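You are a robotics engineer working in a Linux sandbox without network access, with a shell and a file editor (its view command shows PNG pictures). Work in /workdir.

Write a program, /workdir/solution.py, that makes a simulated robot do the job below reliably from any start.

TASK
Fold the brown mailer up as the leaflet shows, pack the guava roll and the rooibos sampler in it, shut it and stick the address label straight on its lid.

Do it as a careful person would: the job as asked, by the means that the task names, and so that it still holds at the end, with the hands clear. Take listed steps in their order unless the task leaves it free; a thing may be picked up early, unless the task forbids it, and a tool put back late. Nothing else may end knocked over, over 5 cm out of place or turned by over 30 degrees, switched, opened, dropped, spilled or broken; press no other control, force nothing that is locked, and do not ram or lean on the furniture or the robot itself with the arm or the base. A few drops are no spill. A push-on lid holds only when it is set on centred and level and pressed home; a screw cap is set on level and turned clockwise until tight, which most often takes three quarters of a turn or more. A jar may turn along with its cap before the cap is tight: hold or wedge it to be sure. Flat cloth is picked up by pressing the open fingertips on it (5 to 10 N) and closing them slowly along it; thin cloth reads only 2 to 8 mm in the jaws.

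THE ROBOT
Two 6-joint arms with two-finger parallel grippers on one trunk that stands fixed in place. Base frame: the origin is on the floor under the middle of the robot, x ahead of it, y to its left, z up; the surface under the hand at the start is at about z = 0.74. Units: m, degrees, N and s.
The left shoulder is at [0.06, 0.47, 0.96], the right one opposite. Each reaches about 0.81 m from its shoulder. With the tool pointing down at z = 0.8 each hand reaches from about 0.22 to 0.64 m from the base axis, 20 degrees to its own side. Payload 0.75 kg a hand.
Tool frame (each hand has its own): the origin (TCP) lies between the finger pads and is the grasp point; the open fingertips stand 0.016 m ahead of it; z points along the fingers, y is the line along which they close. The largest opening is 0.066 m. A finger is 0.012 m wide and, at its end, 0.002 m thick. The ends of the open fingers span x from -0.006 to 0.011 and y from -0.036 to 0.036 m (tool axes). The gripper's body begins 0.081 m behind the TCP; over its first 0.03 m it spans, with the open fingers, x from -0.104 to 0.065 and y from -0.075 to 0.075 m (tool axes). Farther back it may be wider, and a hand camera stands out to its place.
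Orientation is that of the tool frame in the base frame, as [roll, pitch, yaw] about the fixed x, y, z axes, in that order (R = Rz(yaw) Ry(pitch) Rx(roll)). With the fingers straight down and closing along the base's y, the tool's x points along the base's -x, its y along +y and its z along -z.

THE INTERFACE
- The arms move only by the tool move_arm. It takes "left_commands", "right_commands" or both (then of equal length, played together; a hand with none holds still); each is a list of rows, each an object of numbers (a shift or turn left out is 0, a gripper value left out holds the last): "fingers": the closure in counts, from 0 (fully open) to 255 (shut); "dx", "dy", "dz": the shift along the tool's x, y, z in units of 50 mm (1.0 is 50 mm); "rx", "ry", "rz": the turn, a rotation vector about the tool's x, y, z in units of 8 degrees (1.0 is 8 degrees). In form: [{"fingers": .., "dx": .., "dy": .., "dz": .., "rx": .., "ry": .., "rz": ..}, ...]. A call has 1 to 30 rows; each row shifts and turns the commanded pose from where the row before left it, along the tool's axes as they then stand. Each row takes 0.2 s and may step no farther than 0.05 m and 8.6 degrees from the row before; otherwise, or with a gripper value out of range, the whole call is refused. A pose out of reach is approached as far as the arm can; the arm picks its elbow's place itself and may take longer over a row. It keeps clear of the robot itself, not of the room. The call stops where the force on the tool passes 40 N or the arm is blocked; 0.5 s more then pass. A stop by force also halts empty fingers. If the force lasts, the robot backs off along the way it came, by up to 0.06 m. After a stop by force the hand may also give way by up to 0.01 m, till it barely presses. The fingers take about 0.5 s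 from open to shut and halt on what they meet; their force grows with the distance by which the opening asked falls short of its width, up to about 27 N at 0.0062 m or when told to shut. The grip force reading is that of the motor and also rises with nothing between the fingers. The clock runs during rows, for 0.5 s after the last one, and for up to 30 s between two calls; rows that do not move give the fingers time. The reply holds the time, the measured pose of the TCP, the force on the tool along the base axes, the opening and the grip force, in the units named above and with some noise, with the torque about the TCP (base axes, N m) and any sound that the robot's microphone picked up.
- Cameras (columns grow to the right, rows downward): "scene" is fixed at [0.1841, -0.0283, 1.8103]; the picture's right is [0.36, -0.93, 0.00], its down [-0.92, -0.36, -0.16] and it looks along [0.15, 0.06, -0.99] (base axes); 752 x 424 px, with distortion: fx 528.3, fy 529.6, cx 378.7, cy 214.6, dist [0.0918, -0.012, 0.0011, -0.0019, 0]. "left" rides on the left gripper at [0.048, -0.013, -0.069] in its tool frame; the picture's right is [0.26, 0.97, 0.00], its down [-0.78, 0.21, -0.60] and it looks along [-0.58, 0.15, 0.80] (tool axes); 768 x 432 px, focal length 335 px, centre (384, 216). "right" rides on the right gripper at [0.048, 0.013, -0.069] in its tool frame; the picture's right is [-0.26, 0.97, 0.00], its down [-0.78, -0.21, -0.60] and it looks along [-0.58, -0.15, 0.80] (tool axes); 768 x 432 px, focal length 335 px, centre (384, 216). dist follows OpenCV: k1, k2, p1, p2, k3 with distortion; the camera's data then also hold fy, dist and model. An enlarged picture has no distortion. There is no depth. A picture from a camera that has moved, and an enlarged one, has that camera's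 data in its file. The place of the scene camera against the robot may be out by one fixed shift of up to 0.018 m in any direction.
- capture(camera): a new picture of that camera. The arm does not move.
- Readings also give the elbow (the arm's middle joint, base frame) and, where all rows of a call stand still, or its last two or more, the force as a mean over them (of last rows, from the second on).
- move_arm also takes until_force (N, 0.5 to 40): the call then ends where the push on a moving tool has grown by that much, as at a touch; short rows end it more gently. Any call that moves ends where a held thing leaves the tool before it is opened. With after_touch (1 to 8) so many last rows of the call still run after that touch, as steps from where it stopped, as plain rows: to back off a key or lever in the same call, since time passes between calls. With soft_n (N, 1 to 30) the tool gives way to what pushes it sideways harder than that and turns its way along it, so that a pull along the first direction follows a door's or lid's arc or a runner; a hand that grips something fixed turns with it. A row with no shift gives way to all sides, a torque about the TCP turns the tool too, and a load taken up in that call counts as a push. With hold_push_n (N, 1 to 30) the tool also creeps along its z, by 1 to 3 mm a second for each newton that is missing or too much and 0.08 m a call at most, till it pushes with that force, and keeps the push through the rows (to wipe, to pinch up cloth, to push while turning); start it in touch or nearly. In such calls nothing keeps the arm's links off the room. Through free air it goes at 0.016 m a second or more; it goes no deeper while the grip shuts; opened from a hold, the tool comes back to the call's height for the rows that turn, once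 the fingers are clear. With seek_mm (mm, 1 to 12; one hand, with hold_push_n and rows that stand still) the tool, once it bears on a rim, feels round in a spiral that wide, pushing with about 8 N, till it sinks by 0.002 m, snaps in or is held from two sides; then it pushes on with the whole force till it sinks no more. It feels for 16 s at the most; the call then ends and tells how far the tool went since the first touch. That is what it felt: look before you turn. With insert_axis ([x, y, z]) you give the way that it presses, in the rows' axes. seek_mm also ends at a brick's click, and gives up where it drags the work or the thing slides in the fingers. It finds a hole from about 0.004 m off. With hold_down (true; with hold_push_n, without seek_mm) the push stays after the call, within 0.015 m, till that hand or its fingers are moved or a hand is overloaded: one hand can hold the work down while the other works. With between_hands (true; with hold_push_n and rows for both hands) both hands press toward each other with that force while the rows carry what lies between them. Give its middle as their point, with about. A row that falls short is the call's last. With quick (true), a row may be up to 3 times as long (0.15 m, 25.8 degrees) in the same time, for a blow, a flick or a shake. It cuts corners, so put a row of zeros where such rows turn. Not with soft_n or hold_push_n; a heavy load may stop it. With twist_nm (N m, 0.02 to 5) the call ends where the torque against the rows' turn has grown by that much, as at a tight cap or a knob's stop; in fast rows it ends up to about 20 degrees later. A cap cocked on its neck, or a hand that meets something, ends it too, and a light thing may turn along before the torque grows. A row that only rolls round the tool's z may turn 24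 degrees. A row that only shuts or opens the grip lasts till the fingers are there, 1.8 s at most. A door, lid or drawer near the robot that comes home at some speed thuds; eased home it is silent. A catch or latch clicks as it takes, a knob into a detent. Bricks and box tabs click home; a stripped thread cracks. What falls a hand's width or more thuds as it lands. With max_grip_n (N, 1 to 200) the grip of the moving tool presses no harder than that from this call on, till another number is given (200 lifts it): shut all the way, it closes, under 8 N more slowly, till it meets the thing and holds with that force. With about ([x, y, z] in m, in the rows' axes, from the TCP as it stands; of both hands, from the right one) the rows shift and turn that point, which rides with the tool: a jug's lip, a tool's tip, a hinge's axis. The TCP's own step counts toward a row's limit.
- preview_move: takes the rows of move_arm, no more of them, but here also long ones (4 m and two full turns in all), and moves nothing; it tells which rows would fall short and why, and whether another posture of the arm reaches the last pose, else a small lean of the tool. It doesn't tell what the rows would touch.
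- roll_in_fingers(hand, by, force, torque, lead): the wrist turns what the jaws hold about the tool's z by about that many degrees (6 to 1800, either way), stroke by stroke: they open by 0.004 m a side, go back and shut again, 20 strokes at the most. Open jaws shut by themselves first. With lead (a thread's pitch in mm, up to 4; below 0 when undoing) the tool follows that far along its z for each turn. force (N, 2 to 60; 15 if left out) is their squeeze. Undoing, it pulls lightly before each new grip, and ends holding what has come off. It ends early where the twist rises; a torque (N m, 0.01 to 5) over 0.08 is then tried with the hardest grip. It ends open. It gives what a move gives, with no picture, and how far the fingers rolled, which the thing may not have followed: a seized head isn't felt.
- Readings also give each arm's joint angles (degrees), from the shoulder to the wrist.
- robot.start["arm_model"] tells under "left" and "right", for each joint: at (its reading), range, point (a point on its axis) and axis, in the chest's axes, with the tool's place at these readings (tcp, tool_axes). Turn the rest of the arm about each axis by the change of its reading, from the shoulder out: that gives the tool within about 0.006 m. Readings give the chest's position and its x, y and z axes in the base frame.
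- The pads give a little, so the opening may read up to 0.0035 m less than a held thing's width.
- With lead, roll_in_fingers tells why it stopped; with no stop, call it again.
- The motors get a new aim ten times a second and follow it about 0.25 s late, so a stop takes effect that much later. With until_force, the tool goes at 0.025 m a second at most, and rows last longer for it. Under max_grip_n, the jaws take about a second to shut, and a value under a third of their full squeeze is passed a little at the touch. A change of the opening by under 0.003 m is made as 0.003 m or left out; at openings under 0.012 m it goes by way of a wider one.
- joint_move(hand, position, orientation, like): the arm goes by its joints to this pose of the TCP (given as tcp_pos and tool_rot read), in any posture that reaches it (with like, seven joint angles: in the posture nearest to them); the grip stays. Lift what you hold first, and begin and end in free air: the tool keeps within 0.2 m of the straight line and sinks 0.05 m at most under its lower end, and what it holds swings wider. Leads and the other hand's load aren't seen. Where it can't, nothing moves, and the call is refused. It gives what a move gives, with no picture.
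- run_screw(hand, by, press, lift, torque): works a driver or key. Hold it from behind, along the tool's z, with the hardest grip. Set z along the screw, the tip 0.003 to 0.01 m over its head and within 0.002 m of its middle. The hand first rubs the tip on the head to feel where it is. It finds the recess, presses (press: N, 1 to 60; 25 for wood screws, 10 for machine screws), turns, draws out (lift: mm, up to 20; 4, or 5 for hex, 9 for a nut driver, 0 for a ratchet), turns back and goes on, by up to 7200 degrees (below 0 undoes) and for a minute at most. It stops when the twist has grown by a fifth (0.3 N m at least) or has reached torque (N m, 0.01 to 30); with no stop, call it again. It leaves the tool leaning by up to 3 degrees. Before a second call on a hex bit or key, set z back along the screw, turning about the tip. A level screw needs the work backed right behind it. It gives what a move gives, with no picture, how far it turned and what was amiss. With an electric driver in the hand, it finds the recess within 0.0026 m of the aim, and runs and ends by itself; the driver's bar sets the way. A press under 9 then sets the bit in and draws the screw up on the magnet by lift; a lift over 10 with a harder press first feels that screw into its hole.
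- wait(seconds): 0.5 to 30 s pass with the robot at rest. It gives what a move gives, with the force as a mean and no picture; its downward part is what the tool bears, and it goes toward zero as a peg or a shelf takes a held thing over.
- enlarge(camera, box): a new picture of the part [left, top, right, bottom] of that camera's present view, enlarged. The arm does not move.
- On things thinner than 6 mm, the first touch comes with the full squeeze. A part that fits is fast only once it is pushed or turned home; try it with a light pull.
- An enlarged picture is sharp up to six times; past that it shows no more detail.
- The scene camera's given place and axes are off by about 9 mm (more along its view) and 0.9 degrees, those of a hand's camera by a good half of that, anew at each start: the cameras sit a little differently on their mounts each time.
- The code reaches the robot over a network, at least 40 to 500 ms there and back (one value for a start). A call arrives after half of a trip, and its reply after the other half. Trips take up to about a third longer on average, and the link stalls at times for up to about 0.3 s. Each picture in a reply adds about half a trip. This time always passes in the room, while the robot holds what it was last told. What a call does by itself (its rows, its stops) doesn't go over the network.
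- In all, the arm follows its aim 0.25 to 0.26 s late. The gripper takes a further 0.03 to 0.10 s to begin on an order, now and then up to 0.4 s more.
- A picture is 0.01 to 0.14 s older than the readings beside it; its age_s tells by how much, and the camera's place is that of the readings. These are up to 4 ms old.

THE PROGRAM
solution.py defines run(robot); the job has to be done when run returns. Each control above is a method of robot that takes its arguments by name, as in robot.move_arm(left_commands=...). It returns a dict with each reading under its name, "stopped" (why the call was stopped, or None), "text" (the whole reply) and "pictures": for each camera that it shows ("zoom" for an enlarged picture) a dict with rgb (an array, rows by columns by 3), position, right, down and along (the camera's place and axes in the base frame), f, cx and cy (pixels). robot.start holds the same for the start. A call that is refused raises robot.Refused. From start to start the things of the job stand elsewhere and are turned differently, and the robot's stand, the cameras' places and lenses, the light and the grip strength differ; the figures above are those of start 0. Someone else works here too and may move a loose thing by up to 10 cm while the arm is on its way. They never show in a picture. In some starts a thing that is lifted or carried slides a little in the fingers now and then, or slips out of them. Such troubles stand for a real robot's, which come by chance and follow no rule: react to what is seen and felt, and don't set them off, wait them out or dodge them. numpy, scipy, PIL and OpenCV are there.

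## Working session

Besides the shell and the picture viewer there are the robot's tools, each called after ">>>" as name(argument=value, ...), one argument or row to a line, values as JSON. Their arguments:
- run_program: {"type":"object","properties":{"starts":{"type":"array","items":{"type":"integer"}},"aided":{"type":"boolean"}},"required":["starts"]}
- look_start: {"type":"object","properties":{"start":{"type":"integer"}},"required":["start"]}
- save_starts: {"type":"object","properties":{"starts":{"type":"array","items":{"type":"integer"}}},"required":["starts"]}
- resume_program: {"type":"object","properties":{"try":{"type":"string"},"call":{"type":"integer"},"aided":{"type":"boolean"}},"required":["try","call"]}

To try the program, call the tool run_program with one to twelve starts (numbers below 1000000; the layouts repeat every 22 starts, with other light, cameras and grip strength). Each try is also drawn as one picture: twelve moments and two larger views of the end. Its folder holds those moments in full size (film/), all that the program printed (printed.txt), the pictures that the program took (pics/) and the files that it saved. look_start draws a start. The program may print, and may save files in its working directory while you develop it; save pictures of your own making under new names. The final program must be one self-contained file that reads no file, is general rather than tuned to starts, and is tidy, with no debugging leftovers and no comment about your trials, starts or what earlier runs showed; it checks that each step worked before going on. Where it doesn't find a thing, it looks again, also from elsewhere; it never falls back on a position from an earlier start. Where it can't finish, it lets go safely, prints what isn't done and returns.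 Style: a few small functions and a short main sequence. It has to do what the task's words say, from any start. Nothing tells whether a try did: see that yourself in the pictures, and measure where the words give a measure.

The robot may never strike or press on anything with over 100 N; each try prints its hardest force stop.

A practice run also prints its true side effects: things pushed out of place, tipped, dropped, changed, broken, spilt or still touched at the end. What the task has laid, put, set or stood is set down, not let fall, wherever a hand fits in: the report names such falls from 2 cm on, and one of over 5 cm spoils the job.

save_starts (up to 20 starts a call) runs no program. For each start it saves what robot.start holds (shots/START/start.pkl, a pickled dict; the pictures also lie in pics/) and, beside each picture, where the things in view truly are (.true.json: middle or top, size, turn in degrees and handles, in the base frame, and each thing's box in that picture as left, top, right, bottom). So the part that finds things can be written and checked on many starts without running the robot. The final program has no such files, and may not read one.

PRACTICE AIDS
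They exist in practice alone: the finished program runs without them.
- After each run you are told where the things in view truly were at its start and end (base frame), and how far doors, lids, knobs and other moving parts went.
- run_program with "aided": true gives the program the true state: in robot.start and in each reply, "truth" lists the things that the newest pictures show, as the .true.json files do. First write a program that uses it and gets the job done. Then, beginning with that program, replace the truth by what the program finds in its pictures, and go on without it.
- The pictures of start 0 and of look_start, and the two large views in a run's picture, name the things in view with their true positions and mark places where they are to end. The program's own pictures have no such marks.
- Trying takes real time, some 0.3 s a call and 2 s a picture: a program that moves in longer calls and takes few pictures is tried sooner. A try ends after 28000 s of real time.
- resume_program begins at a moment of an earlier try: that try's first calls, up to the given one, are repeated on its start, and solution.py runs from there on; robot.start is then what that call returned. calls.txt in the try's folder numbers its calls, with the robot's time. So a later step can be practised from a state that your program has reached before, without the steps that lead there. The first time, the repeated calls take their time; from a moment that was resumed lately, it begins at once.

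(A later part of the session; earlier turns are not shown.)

```bash
cd /workdir && cat src/g_folding.py
```

```text
# ---------------------------------------------------------------- folding the tray
# For each stage: the mailer's x, the y within the arms' reach, and the room (u, u, v, v) that it and the hands need.

FLAT_STAGE = (320, -60, 70, [(-220, 235, -60, 60), (-145, 145, -118, 118), (-200, 135, 160, 210)])
SIDE_STAGE = {LEFT: (422, -60, 70, [(-250, 222, -60, 80), (-145, 145, -118, 60)]),
              RIGHT: (395, -40, 110, [(-100, 275, -80, 100)])}
PACKING_STAGE = (395, -35, 70, [(-140, 215, -60, 130), (-185, 255, 20, 90)])
FRONT_WALL, BACK_WALL, LEFT_WING = ("wall", FRONT), ("wall", BACK), ("wing", LEFT)


def arc(crease, out, angle, radius, under=0):
    """The point on, or so far under, a panel that lay flat along `out` and is raised by the angle."""
    return vec(*crease) + (out * cos(angle) + Z * sin(angle)) * radius + (out * sin(angle) - Z * cos(angle)) * under


def square_up(b):
    """Drags the flat blank square to the robot, with a fingertip of each hand on it."""
    _, b.box = b.spot_blank()
    goal, skew = b.clear_place(*FLAT_STAGE), wrap(yaw_of(b.box) + 90)

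    def on_blank(at, height):
        spots = {s: carry(at, (s * 116, 84 if s * skew < 10 else 15, height)) for s in SIDES}
        return {s: [(tip_at(spots[s], AHEAD[:3, :3] @ inward(s, 10, 16)), 0)] for s in SIDES}

    b.swing({s: way[0] for s, way in on_blank(b.box, 110).items()})
    b.move(on_blank(b.box, 12))
    b.move(on_blank(b.box, 4), stride=3)
    b.move(on_blank(b.box, 3), push=-6 * Z)
    track = [on_blank(between(b.box, goal, share), 3) for share in (0.25, 0.5, 0.75, 1)]
    b.move({s: [at[s][0] for at in track] for s in SIDES}, push=-6 * Z, stride=10)
    lag = {s: (carry(b.arms[s].goal, TIP) - carry(b.where(s), TIP)) * (X + Y) for s in SIDES}
    b.move({s: [pose(lag[s]) @ b.arms[s].goal] for s in SIDES}, push=-6 * Z, stride=4)
    b.move({s: [pose(3 * Z) @ b.where(s), pose(90 * Z) @ b.where(s)] for s in SIDES})
    b.box = goal
    b.stand_by(*SIDES)
    _, b.box = b.spot_blank()
    if apart(b.box, goal) > 14:
        raise Trouble("the mailer did not come along")


def wing_grip(wall, lid, wing, slant, out=25):
    """The left hand pinching the left wing, with back wall and lid at these slopes and the wing at this angle."""
    along, face = vec(0, cos(lid), sin(lid)), vec(0, -sin(lid), cos(lid))
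    outward = face * sin(wing) - X * cos(wing)
    point = arc((-82.3, 56.6, 1.5), Y, wall, 59) + 70 * along + out * outward
    return tip_at(point, tool_axes(-outward * cos(slant) - along * sin(slant), along))


def pinch_flat_wing(b):
    """Rubs the left wing's edge up with a finger pad, gets a finger under it and pinches it."""
    def at_edge(angle, radius, tilt, camera, raised=0):
        return tip_at(arc((-82.3, 185, 1.5 + raised), -X, angle, radius), stacked_jaws(3 + 3 * camera[1], tilt, camera), OPEN, -X)

    b.fly({RIGHT: (tip_at((35, 185, 110), level_jaws(150, 40)), 0)})
    b.press(RIGHT, (35, 185, 4), level_jaws(150, 40), 18)
    b.angles.update({BACK_WALL: 0, "lid": 0})
    b.look()
    b.fly({LEFT: at_edge(0, 62, 18, -Y, 90)})
    b.go({LEFT: at_edge(0, 62, 18, -Y, 12)}, rest=1)
    b.settle(LEFT)
    b.go({LEFT: at_edge(0, 62, 18, -Y, -2.5)}, stride=4)
    b.go({LEFT: at_edge(0, 36, 18, -Y, -2.5)}, stride=6)
    b.go({LEFT: [at_edge(angle, 36 + angle / 10, 18, -Y) for angle in range(8, 51, 7)] + [at_edge(35, 68, 18, -Y)]})
    b.lift(LEFT, 60)
    b.fly({LEFT: at_edge(15, 68, 52, Y, 70)})
    b.go({LEFT: [at_edge(15, 68, 52, Y), at_edge(4, 62, 52, Y)]})
    b.go({LEFT: [at_edge(*place, 52, Y) for place in ((2, 42), (15, 40), (28, 36), (40, 26))]}, stride=6)
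    b.go({LEFT: (wing_grip(0, 0, 45, -4), 0)}, stride=11, rest=2)
    b.expect_grip(LEFT, 1, 8, "the wing")
    b.lift(RIGHT, 50)


def crease_front_wall(b):
    """Holds the front wall down and tips the rest up by the wing, which leaves the wall's edge off the table."""
    def tipped(angle, wing, slant):
        return turned_about(vec(0, -56.6, 1.5), X * angle) @ wing_grip(0, 0, wing, slant)

    b.fly({RIGHT: (tip_at((-10, -72, 50), level_jaws(-90, 0)), 0)})
    b.press(RIGHT, (-10, -72, 3), level_jaws(-90, 0), 21)
    b.go({LEFT: [tipped(*numbers) for numbers in ((8, 36, 0), (18, 20, 7), (30, 5, 10), (40, 0, 10), (50, 0, 10))]},
         stride=15)
    b.wait(4)
    b.go({LEFT: [tipped(35, 3, 10), tipped(22, 20, 8)]})
    b.lift(RIGHT, 50)
    b.box = flat_pose(FLAT_STAGE[0] + 25, b.box[1, 3], -90)
    b.go({LEFT: [tipped(22, 20, 8), wing_grip(12, 12, 38, 3)]}, stride=20)
    b.stand_by(RIGHT)
    b.angles.update({FRONT_WALL: 20, BACK_WALL: 10, "lid": 0, LEFT_WING: 38})
    b.look()


def raise_back_wall(b):
    """Folds the back wall far over by the wing, so that it springs back to about upright."""
    b.look(BACK_WALL)
    pinch_flat_wing(b)
    crease_front_wall(b)
    b.fly({RIGHT: (tip_at((200, 0, 100), level_jaws(0, 0)), OPEN)})
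    b.press(RIGHT, (200, 0, 3), level_jaws(0, 0), 27, OPEN)
    b.go({LEFT: [wing_grip(30, 27, 27, 10), wing_grip(60, 56, 6, 14)]}, stride=15)
    for wall in (90, 120):
        b.go({LEFT: [wing_grip(wall - less, wall - less - 4, -4, 14) for less in (15, 0)]}, stride=15)
        b.angles.update({BACK_WALL: wall - 4, LEFT_WING: -4})
        b.look()
    b.go({LEFT: [wing_grip(137, 131, -8, 14), wing_grip(152, 144, -8, 14)]}, stride=15)
    b.wait(30)
    b.expect_grip(LEFT, 1, 8, "the wing")
    upright = wing_grip(86, 86, 6, 14)
    b.go({LEFT: [wing_grip(wall, wall - 4, -4, 14) for wall in (140, 120, 105)] + [upright]})
    b.lift(RIGHT, 110)
    b.stand_by(RIGHT)
    b.go({LEFT: pose(15 * Z) @ upright})
    b.box = b.clear_place(*SIDE_STAGE[LEFT])
    b.go({LEFT: pose(15 * Z) @ upright}, stride=20)
    b.go({LEFT: upright}, stride=6, rest=2)
    b.angles.update({BACK_WALL: 84, LEFT_WING: 8})
    b.let_go(LEFT)
    b.look(BACK_WALL)
    if b.angles[BACK_WALL] < 65:
        raise Trouble("the back wall does not stand")


def raise_front_wall(b):
    """Gets a finger under the front wall and folds it far over."""
    def under(angle, radius, raised=0):
        return tip_at(arc((-52, -56.6, 1.5 + raised), -Y, angle, radius, 1.5), stacked_jaws(112, 33, X), OPEN, -Y)

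    b.fly({LEFT: (tip_at((-160, 10, 70), level_jaws(0, 45)), 0)})
    b.press(LEFT, (-104, 18, 3), level_jaws(0, 45), 27)
    b.look()
    b.fly({RIGHT: under(10, 66, 70)})
    b.go({RIGHT: under(8, 66)})
    b.go({RIGHT: under(7, 50)}, stride=6)
    b.go({RIGHT: [under(angle, 47) for angle in (30, 60, 90, 120, 140, 150)]}, stride=8)
    b.wait(30)
    b.go({RIGHT: [under(125, 48), under(100, 52), under(75, 56), under(70, 90)]}, stride=12)
    b.angles[FRONT_WALL] = 85
    b.stand_by(RIGHT)
    b.let_go(LEFT)
    b.look(FRONT_WALL)
    if b.angles[FRONT_WALL] < 60:
        raise Trouble("the front wall does not stand")


def wall_grip(side, height=28, v=-18):
    return tip_at((side * 90, v, height), stacked_jaws(0, 0, Y))


def grip_wall(b, side):
    b.fly({side: (wall_grip(side, 95), 40)})
    b.go({side: wall_grip(side)})
    b.jaws(side, 0)
    b.expect_grip(side, 4, 14, "the side wall")


def shift(b, stage):
    """Carries the mailer by its left wall to a clear place for this stage."""
    b.look()
    goal = b.clear_place(*stage)
    grip_wall(b, LEFT)
    b.go({LEFT: wall_grip(LEFT, 36)})
    b.box = goal
    b.go({LEFT: wall_grip(LEFT, 36)}, stride=20, swing=4)
    b.go({LEFT: wall_grip(LEFT)}, stride=4, rest=1)
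    b.let_go(LEFT)
    b.look()
    if apart(b.box, goal) > 22:
        raise Trouble("the mailer did not come along")


def steady(b, side):
    """Holds the mailer down with one hand: by that side's wall once it stands, else by the floor."""
    if ("outer", side) in b.angles:
        grip_wall(b, side)
        b.go({side: wall_grip(side, 27)}, push=-8 * Z, rest=2)
    else:
        R = stacked_jaws(90 + 78 * side, 14, Y)
        b.fly({side: (tip_at((side * 85, -12, 90), R), 0)})
        b.press(side, (side * 60, -12, 3), R, 20)
    b.look()


EAR_SWEEP = {BACK: [(-20, -12, 48, 12), (20, -7, 50, 13), (55, 4, 52, 16), (90, 5, 52, 19), (125, 9, 52, 16),
                    (155, 14, 52, 12)],
             FRONT: [(-20, 12, 44, 11), (20, 12, 44, 12), (55, 12, 46, 16), (90, 8, 46, 19), (125, 0, 46, 16),
                     (155, -12, 48, 12)]}


def fold_ears(b, side):
    """Sweeps both ears of one side far in, low down where their walls do not yield."""
    def behind(end, angle, azimuth, tilt, height):
        offset = spin(-Z * side * end * angle) @ vec(side * 44, end * 5, 0)
        return tip_at(vec(side * 90, end * 57.5, height) + offset, inward(side, azimuth, tilt))

    clear = tip_at((side * 165, 0, 80), inward(side, 5, 46))
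    b.fly({side: (clear, 0)})
    for end in (BACK, FRONT):
        sweep = [behind(end, *numbers) for numbers in EAR_SWEEP[end]]
        b.go({side: [pose((side * 25, 0, 62)) @ sweep[0], sweep[0]]}, rest=1)
        b.settle(side)
        b.go({side: sweep[1:]}, stride=10)
        b.wait(8)
        b.go({side: [sweep[4], sweep[3], pose((side * 25, 0, 10)) @ sweep[3], clear]}, stride=15)
        b.angles["ear", side, end] = 92


def straighten_walls(b, side):
    """Pushes the back and front walls past upright, which makes up for what they have sunk."""
    R = inward(side, -15, 52)
    outside, behind, over = (tip_at((side * u, v, 124), R) for u, v in ((165, 105), (112, 105), (112, 48)))
    b.go({side: [outside, behind]})
    b.go({side: over}, stride=10)
    b.go({side: [behind, outside]})
    R = inward(side, 8, 24)
    outside, before, over = (tip_at((side * u, v, w), R) for u, v, w in ((140, -85, 80), (78, -80, 48), (78, -55, 48)))
    b.go({side: [outside, before]})
    b.go({side: over}, stride=6)
    b.go({side: [before, outside]})


def on_side(side, outer, inner, radius, tilt, sunk=0, leading=False):
    """A fingertip under the inner side wall, with the outer wall raised and the inner one bent by these angles."""
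    out = X * side
    top = arc(arc((side * 93.3, -8, 1.5 - sunk), out, outer, 59.1), out, outer + min(90, 0.7 * inner), 6.8)
    point = arc(top, out, outer + inner, radius, 1.5)
    gap = min(OPEN, (96 - side * point[0]) / cos(tilt)) if inner > 60 else OPEN
    return tip_at(point, stacked_jaws(90 + side * (90 - 0.6 * tilt), tilt, Y), gap, -out if leading else out), gap


def raise_side(b, side, overlap):
    """Rubs the side's edge up with a finger pad and folds the side upright."""
    b.fly({side: on_side(side, 35, 0, 90, 8)})
    for angle in (9, 4):
        b.go({side: on_side(side, angle, 0, 71, 8)}, rest=1)
        b.settle(side)
    b.go({side: on_side(side, -0.6, 0, 70, 8)}, stride=4)
    b.go({side: on_side(side, -0.6, 0, 58 - overlap, 8)}, stride=6)
    lift = [(10, 60 - overlap, 8), (25, 51, 10), (45, 50, 12), (70, 47, 14), (94, 44, 14)]
    b.go({side: [on_side(side, angle, 0, radius, tilt) for angle, radius, tilt in lift]}, stride=10)
    b.wait(2)
    b.go({side: [on_side(side, 60, 0, 50, 14), on_side(side, 36, 0, 64, 14), on_side(side, 40, 0, 95, 14)]}, stride=15)
    b.look(("outer", side))


def roll_side(b, side):
    """Straddles the raised side, rolls its inner wall down over the ears and strokes its tabs into their slots."""
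    def at(*numbers):
        return on_side(side, *numbers, leading=True)

    def outside(u, w):
        return tip_at((side * u, -8, w), stacked_jaws(90 + side * 75, 40, Y), OPEN, side * X), OPEN

    if ("inner", side) in b.angles:
        b.fly({side: outside(160, 100)})
        b.go({side: [outside(155, 38), outside(135, 40), outside(97, 50)]}, stride=10)
    else:
        b.go({side: [moved(pose((side * 15, 0, height)), at(36, 0, 64, 14)) for height in (45, 0)]})
        b.go({side: [at(50, 0, 50, 15), at(70, 0, 46, 20), at(90, 0, 42, 25), at(90, 30, 40, 25), at(90, 60, 38, 25, 2)]},
             stride=9)
    b.angles.update({("outer", side): 90, ("top", side): 80, ("inner", side): 100})
    roll = [(90, 20), (115, 12), (140, 5), (160, 0)]
    b.guide({side: [at(90, inner, 38, tilt, 5) for inner, tilt in roll]}, stride=8)
    b.guide({side: [(wall_grip(side, 20, -8), 0)]}, stride=3, rest=1)
    b.jaws(side, 0, max_grip_n=9)
    b.guide({side: [wall_grip(side, 6, -8)]}, stride=3)
    b.guide({side: [wall_grip(side, 6, -8)]}, push=-15 * Z, rest=2)
    b.move({side: [b.where(side)]}, push=-4 * Z)
    b.move({side: [(b.where(side), gap) for gap in (16, 30)]}, max_grip_n=200)
    b.lift(side, 85)


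def lock_side(b, side):
    """Presses on top of a side wall till its tabs click."""
    for force in (23, 30):
        b.press(side, (side * 88.5, -8, 62), stacked_jaws(0, 0, Y), force)
        b.lift(side, 40)
        if b.clicks:
            return


def fold_side(b, side):
    outer = "outer", side
    steady(b, -side)
    if outer not in b.angles:
        fold_ears(b, side)
    if b.angles.get(outer, 0) < 80:
        straighten_walls(b, side)
        for overlap in (11, 8, 14, 11):
            if b.angles.get(outer, 0) < 25:
                raise_side(b, side, overlap)
        if b.angles[outer] < 25:
            raise Trouble("the side does not come up")
        b.clicks = 0
        roll_side(b, side)
        b.look(outer)
    if b.angles[outer] < 80:
        b.angles.update({("top", side): 45, ("inner", side): 60})
        raise Trouble("the side wall has sprung open")
    lock_side(b, side)
    b.stand_by(side)
    b.let_go(-side)
```

```bash
cd /workdir && cat src/h_packing.py src/i_label.py src/z_main.py; cat summ.py tr.sh
```

```text
# ---------------------------------------------------------------- packing and shutting

GUAVA = Thing("guava roll", LEFT, [(green_looks, block(125, 40, 0, 17))], range(0, 180, 6))
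ROOIBOS = Thing("rooibos sampler", LEFT, [(red_looks, block(95, 46, 0, 18))], range(0, 180, 6))


def shove_pack(b, thing, way):
    at, half = b.places[thing], thing.rim(np.eye(4)).max(0)[:2]
    radius = 1 / np.max(np.abs(unit(way) @ at[:3, :2]) / half)
    b.shove(LEFT, at[:3, 3] - unit(way) * (radius + 4) + 9 * Z, way, 28)
    return b.find(thing)


def pick_up(b, thing, width):
    """Takes a pack by its long sides, looking at it again on the way down."""
    at = b.find(thing)
    if at[0, 3] < BODY_FRONT + 75:
        way = unit(X + at[:3, 1] * at[0, 1])
        at = shove_pack(b, thing, way / way[0] * (BODY_FRONT + 92 - at[0, 3]))
    camera_side = at[:3, 0] * np.sign(at[:3, 0] @ (b.arms[LEFT].shoulder - at[:3, 3]))

    def over(back, height):
        along = b.places[thing][:3, 0] * np.sign(b.places[thing][:3, 0] @ camera_side)
        return tip_at(b.places[thing][:3, 3] + back * along + height * Z, tool_axes(-Z, along))

    for back, height in ((50, 120), (10, 45)):
        b.swing({LEFT: over(back, height)})
        at = b.places[thing]
        if not b.spot(thing, at, (30, 30)):
            raise Trouble(f"the {thing.name} has been moved")
    b.move({LEFT: [over(0, 25)]}, rest=1)
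    b.settle(LEFT)
    b.move({LEFT: [over(0, 6)]}, stride=6)
    b.jaws(LEFT, 0, max_grip_n=6)
    b.expect_grip(LEFT, width - 7, width + 5, f"the {thing.name}")


def pack(b, thing, width, v, level, tilt):
    """Lays a pack in the tray at this level, with the hand leaning clear of the lid."""
    b.look()
    pick_up(b, thing, width)
    b.lift(LEFT, 90)
    down = turned_about(vec(0, v - width / 2, level), X * tilt) @ tip_at((0, v, level + 6), tool_axes(-Z, -X))
    beside, above = (pose((u, front, 90 - level)) @ down for u, front in ((-130, -45), (0, -30)))
    b.move({LEFT: [tip_at(carry(b.box, (-250, -20, 96)), b.arms[LEFT].goal[:3, :3])]})
    b.fly({LEFT: beside})
    b.go({LEFT: above})
    b.go({LEFT: [pose((0, -14, 45)) @ down, pose((0, -3, 12)) @ down]}, stride=15, rest=1)
    b.settle(LEFT)
    b.go({LEFT: down}, stride=4)
    b.expect_grip(LEFT, width - 7, width + 5, f"the {thing.name}")
    b.jaws(LEFT, width + 9, max_grip_n=200)
    b.go({LEFT: [pose((0, -8, 25)) @ down, above, (between(above, beside, 0.35), OPEN)]}, stride=15)
    packed = b.spot(thing, b.box @ pose(level * Z), (30, 30))
    b.go({LEFT: beside})
    b.stand_by(LEFT)
    if not packed:
        raise Trouble(f"the {thing.name} is not in the mailer")


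def lid_frame(lid):
    """The lid's crease, with z along the lid when it has come so far forward from upright."""
    return pose((0, 56.6, 60.5), spin(X * lid))


def at_lid(side, u, front, gap, yaw=0, lid=0):
    """A hand reaching in from the side, its front finger so far before the lid."""
    dip = np.interp(u, (45, 70, 150), (10, 30, 40))
    R = spin(Z * side * yaw) @ tool_axes(-side * X * cos(dip) - Z * sin(dip), Z)
    return lid_frame(lid) @ tip_at((side * u, -front, 68), R, gap, -Y), gap


def at_wing(side, angle, gap, yaw=0, lid=0):
    return at_lid(side, 82.3 + 38 * cos(angle) + 2 * sin(angle), 38 * sin(angle) - 2 * cos(angle), gap, yaw, lid)


def fold_flap(b):
    """Holds the lid with the left hand and folds its flap far down with the right."""
    def behind(angle, azimuth):
        return tip_at(arc((50, 56.6, 170), Y, 90 + angle, 42, 4), inward(RIGHT, azimuth, 58))

    b.fly({LEFT: at_lid(LEFT, 165, 14, 34), RIGHT: (pose((30, 15, 40)) @ behind(-20, -15), 0)})
    b.go({LEFT: at_lid(LEFT, 66, 14, 28)}, stride=15)
    b.jaws(LEFT, 0)
    b.expect_grip(LEFT, 1, 12, "the lid")
    b.go({RIGHT: behind(-20, -15)})
    b.go({RIGHT: [behind(*numbers) for numbers in ((20, -15), (55, -8), (90, 0), (120, 10), (150, 20))]}, stride=10)
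    b.wait(8)
    b.go({RIGHT: [behind(120, 10), behind(85, 0), pose((100, 0, 15)) @ behind(85, 0)]})
    b.angles["flap"] = 85


def pinch_wing_flat(b, side):
    sweep = [(20, 45, 15), (55, 50, 10), (90, 50, 5), (120, 38), (150, 23), (176, 0)]
    b.go({side: at_wing(side, -25, 40, 15)})
    b.go({side: [at_wing(side, *numbers) for numbers in sweep]}, stride=8, rest=1)
    b.expect_grip(side, 4, 12, "the wing folded against the lid")


def fold_lid_edges(b):
    """Folds the flap and both wings, and creases the lid's hinge while the wings are held."""
    b.look()
    fold_flap(b)
    b.fly({RIGHT: at_lid(RIGHT, 160, -18, 40, 15)})
    pinch_wing_flat(b, RIGHT)
    b.jaws(LEFT, 28)
    b.go({LEFT: [at_lid(LEFT, 150, 14, 28), at_lid(LEFT, 150, -18, 40, 15)]})
    pinch_wing_flat(b, LEFT)
    b.go({s: [at_wing(s, 176, 0, lid=lid) for lid in (15, 30, 45, 58)] for s in SIDES}, swing=4)
    b.wait(14)
    b.go({s: at_wing(s, 176, 0, lid=34) for s in SIDES}, swing=4)
    ease = [(150, 26), (120, 41), (90, 50), (70, 50)]
    b.go({s: [at_wing(s, *numbers, lid=34) for numbers in ease] + [at_lid(s, 150, 38, 50, lid=34)] for s in SIDES},
         stride=10)
    b.angles.update({"lid": 30, ("wing", LEFT): 102, ("wing", RIGHT): 102})
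    b.stand_by(*SIDES)


def shut_lid(b):
    """Straddles the fold between lid and flap, steers the flap in behind the front wall and presses the lid home."""
    def astride(lid, lean, gap):
        R = spin(X * (lid + lean - 90)) @ inward(RIGHT, 0, 35)
        return tip_at(carry(lid_frame(lid), (15, 1.5, 59.5)), R, gap, Y), gap

    b.look()
    b.fly({RIGHT: moved(pose((100, 10, 30)), astride(22, 35, OPEN))})
    b.go({RIGHT: [moved(pose((0, 15, 25)), astride(22, 35, OPEN)), astride(22, 35, OPEN)]}, rest=1)
    b.settle(RIGHT)
    tuck = [(32, 30, OPEN), (45, 29, 62), (52, 36, 47), (60, 36, 47), (66, 36, 47), (72, 36, 47), (76, 14, OPEN),
            (84, 6, OPEN), (91, 0, OPEN)]
    for numbers in tuck:
        b.go({RIGHT: astride(*numbers)}, stride=5, swing=4)
    b.go({RIGHT: astride(91, 0, OPEN)}, push=-15 * Z, rest=2)
    b.angles["lid"] = 90
    b.lift(RIGHT, 50)
    b.stand_by(RIGHT)
    b.look("lid")
    if b.angles["lid"] + b.angles[BACK_WALL] < 172:
        raise Trouble("the lid does not stay shut")
# ---------------------------------------------------------------- the label

LABEL = Thing("address label", RIGHT, [(white_looks, block(60, 82, 75, 75.2)),
                                       (dark_looks, placed(pose(42 * Y), block(120, 118, 0, 75)))], range(-48, 49, 6))


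def label_grip(v, height, gap, pitch=72):
    """Fingers pitched down toward the label's front end, the nearer one's tip at v."""
    return tip_at((0, v, height), spin(-X * pitch) @ tool_axes(Y, X), gap, -Y), gap


def peel_label(b):
    """Turns up the end of the label that overhangs its feeder, pinches it and peels the label off."""
    at = b.find(LABEL)
    lacking = BODY_FRONT + 45 - carry(at, -41 * Y)[0]
    if lacking > 8:
        b.shove(RIGHT, carry(at, (-46, -17, 58)), at[:3, 1] * min(lacking + 12, 48), 0)
        at = b.find(LABEL)
    b.fly({RIGHT: moved(pose(40 * X), label_grip(-45, 135, OPEN))}, at)
    if not b.spot(LABEL, at, (30, 30)):
        raise Trouble("the label has been moved")
    at = b.places[LABEL]
    b.go({RIGHT: [label_grip(-48, 95, 60), label_grip(-48, 75, 60)]}, at, stride=10, rest=1)
    b.settle(RIGHT)
    pinch = [(-48, 63, 60), (-38, 63, 60), (-33, 75, 50), (-29, 84, 30), (-28, 86, 0)]
    b.go({RIGHT: [label_grip(*numbers) for numbers in pinch]}, at, stride=3, rest=2)
    b.go({RIGHT: [label_grip(-18, 112, 0), label_grip(5, 160, 0)]}, at, stride=5)


def dab(b, places):
    """Presses the label onto the lid at these places along it."""
    R = inward(LEFT, -10, 35)
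    for v in places:
        b.go({LEFT: tip_at((0, v, 70), R)}, stride=15)
        b.go({LEFT: tip_at((0, v, 60), R)}, stride=3, push=-5 * Z)
        b.go({LEFT: tip_at((0, v, 70), R)})


def stick_label(b):
    b.look()
    peel_label(b)
    b.go({RIGHT: label_grip(-22, 135, 0, 26)}, rest=1)
    b.settle(RIGHT)
    b.go({RIGHT: [label_grip(v, height, 0, 26) for v, height in ((-17, 92), (-20, 78), (-22, 66))]}, stride=3)
    b.fly({LEFT: (tip_at((-40, 30, 120), inward(LEFT, -10, 35)), 0)})
    dab(b, (34, 23, 12))
    b.go({RIGHT: label_grip(-22, 66, 16, 26)}, rest=1)
    b.go({RIGHT: [label_grip(-45, 70, 16, 26), label_grip(-62, 85, 16, 26)]}, stride=3)
    b.lift(RIGHT, 70)
    b.stand_by(RIGHT)
    dab(b, (2, -8, -18, -27, -36))
    b.let_go(LEFT)
# ---------------------------------------------------------------- the job

def make_room(b):
    """Finds the loose things, and pushes a pack aside where it lies in the way of the folding."""
    b.find(LABEL)
    for thing in (GUAVA, ROOIBOS):
        rim = thing.rim(b.find(thing))
        free = [aside for aside in range(0, 300, 5)
                if all(clearance(rim + aside * Y, flat_pose(x, y, -90), room) > 3
                       for x, y, _, room in (FLAT_STAGE, SIDE_STAGE[LEFT]))]
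        if free and free[0] > 0:
            shove_pack(b, thing, (free[0] + 15) * Y)


STEPS = [
    ("find the mailer", Bench.survey, FIRST_SURVEY),
    ("find the other things and make room", make_room),
    ("lay the mailer square", square_up),
    ("measure the mailer", Bench.survey, SECOND_SURVEY),
    ("raise the back wall", raise_back_wall),
    ("raise the front wall", raise_front_wall),
    ("fold the left side", fold_side, LEFT),
    ("make room on the right", shift, SIDE_STAGE[RIGHT]),
    ("fold the right side", fold_side, RIGHT),
    ("set the tray between the hands", shift, PACKING_STAGE),
    ("pack the guava roll", pack, GUAVA, 40, 9, 3, 19),
    ("pack the rooibos sampler", pack, ROOIBOS, 46, 16, 20, 23),
    ("fold the flap and the wings", fold_lid_edges),
    ("shut the lid", shut_lid),
    ("stick the label on", stick_label),
]


def attempt(b, what, step, *details):
    """Tries a step up to four times, with the hands drawn clear after each failure."""
    for _ in range(4):
        try:
            step(b, *details)
            return True
        except (Trouble, b.robot.Refused) as trouble:
            print(f"Trying to {what}: {trouble}")
        for side in SIDES:
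            with suppress(Trouble, b.robot.Refused):
                b.let_go(side)
    return False


def run(robot):
    bench = Bench(robot)
    for done, step in enumerate(STEPS):
        if not attempt(bench, *step):
            print("Not done:", "; ".join(what for what, *_ in STEPS[done:]))
            return
    print("The mailer is folded, packed, shut and labelled.")
import sys,glob,re
for d in sorted(glob.glob(f'runs/{sys.argv[1]}_*')):
    L=open(d+'/trace.txt').read().split('\n'); s=int(d.split('start')[1]); out=[]; step=''
    for l in L:
        w=l.split()
        if '##' in w: step=w[2]
        elif '!!' in w: out.append(f"{w[0]}[{step}] "+re.sub(r'\(the readings.*?\)|; the commanded.*|the force on the tool passed its limit|stopped in ','',l.split(': ',1)[-1]))
        elif 'LOOK' in w:
            e=[float(x) for x in l.split('[')[1].split(']')[0].split()]; seen=l.split(']')[1].split()[0]
            if max(abs(e[0]),abs(e[1]))>6 or abs(e[2])>1.5 or seen=='None' or float(seen)<.6: out.append(f'{w[0]}[{step}] LOOK{e} {seen}')
        elif 'thud' in l: out.append(f'{w[0]}[{step}] thud')
    print(f'== {s} (L{s%22}) step {step} n={L[-2].split()[0]}', open(d+'/printed.txt').read().strip().split('\n')[-1][:60] if glob.glob(d+'/printed.txt') else '')
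    for o in out[:int(sys.argv[2]) if len(sys.argv)>2 else 9]: print('   ',o[:110])
#!/bin/sh
# tr.sh RUN START FROM TO
awk -v a=$3 -v b=$4 '$1>=a && $1<=b' /workdir/runs/$1_start$2/trace.txt | sed -e 's/(the readings[^)]*)//; s/; the commanded.*//; s/the force on the tool passed its limit//' | cut -c1-${5:-200}
```

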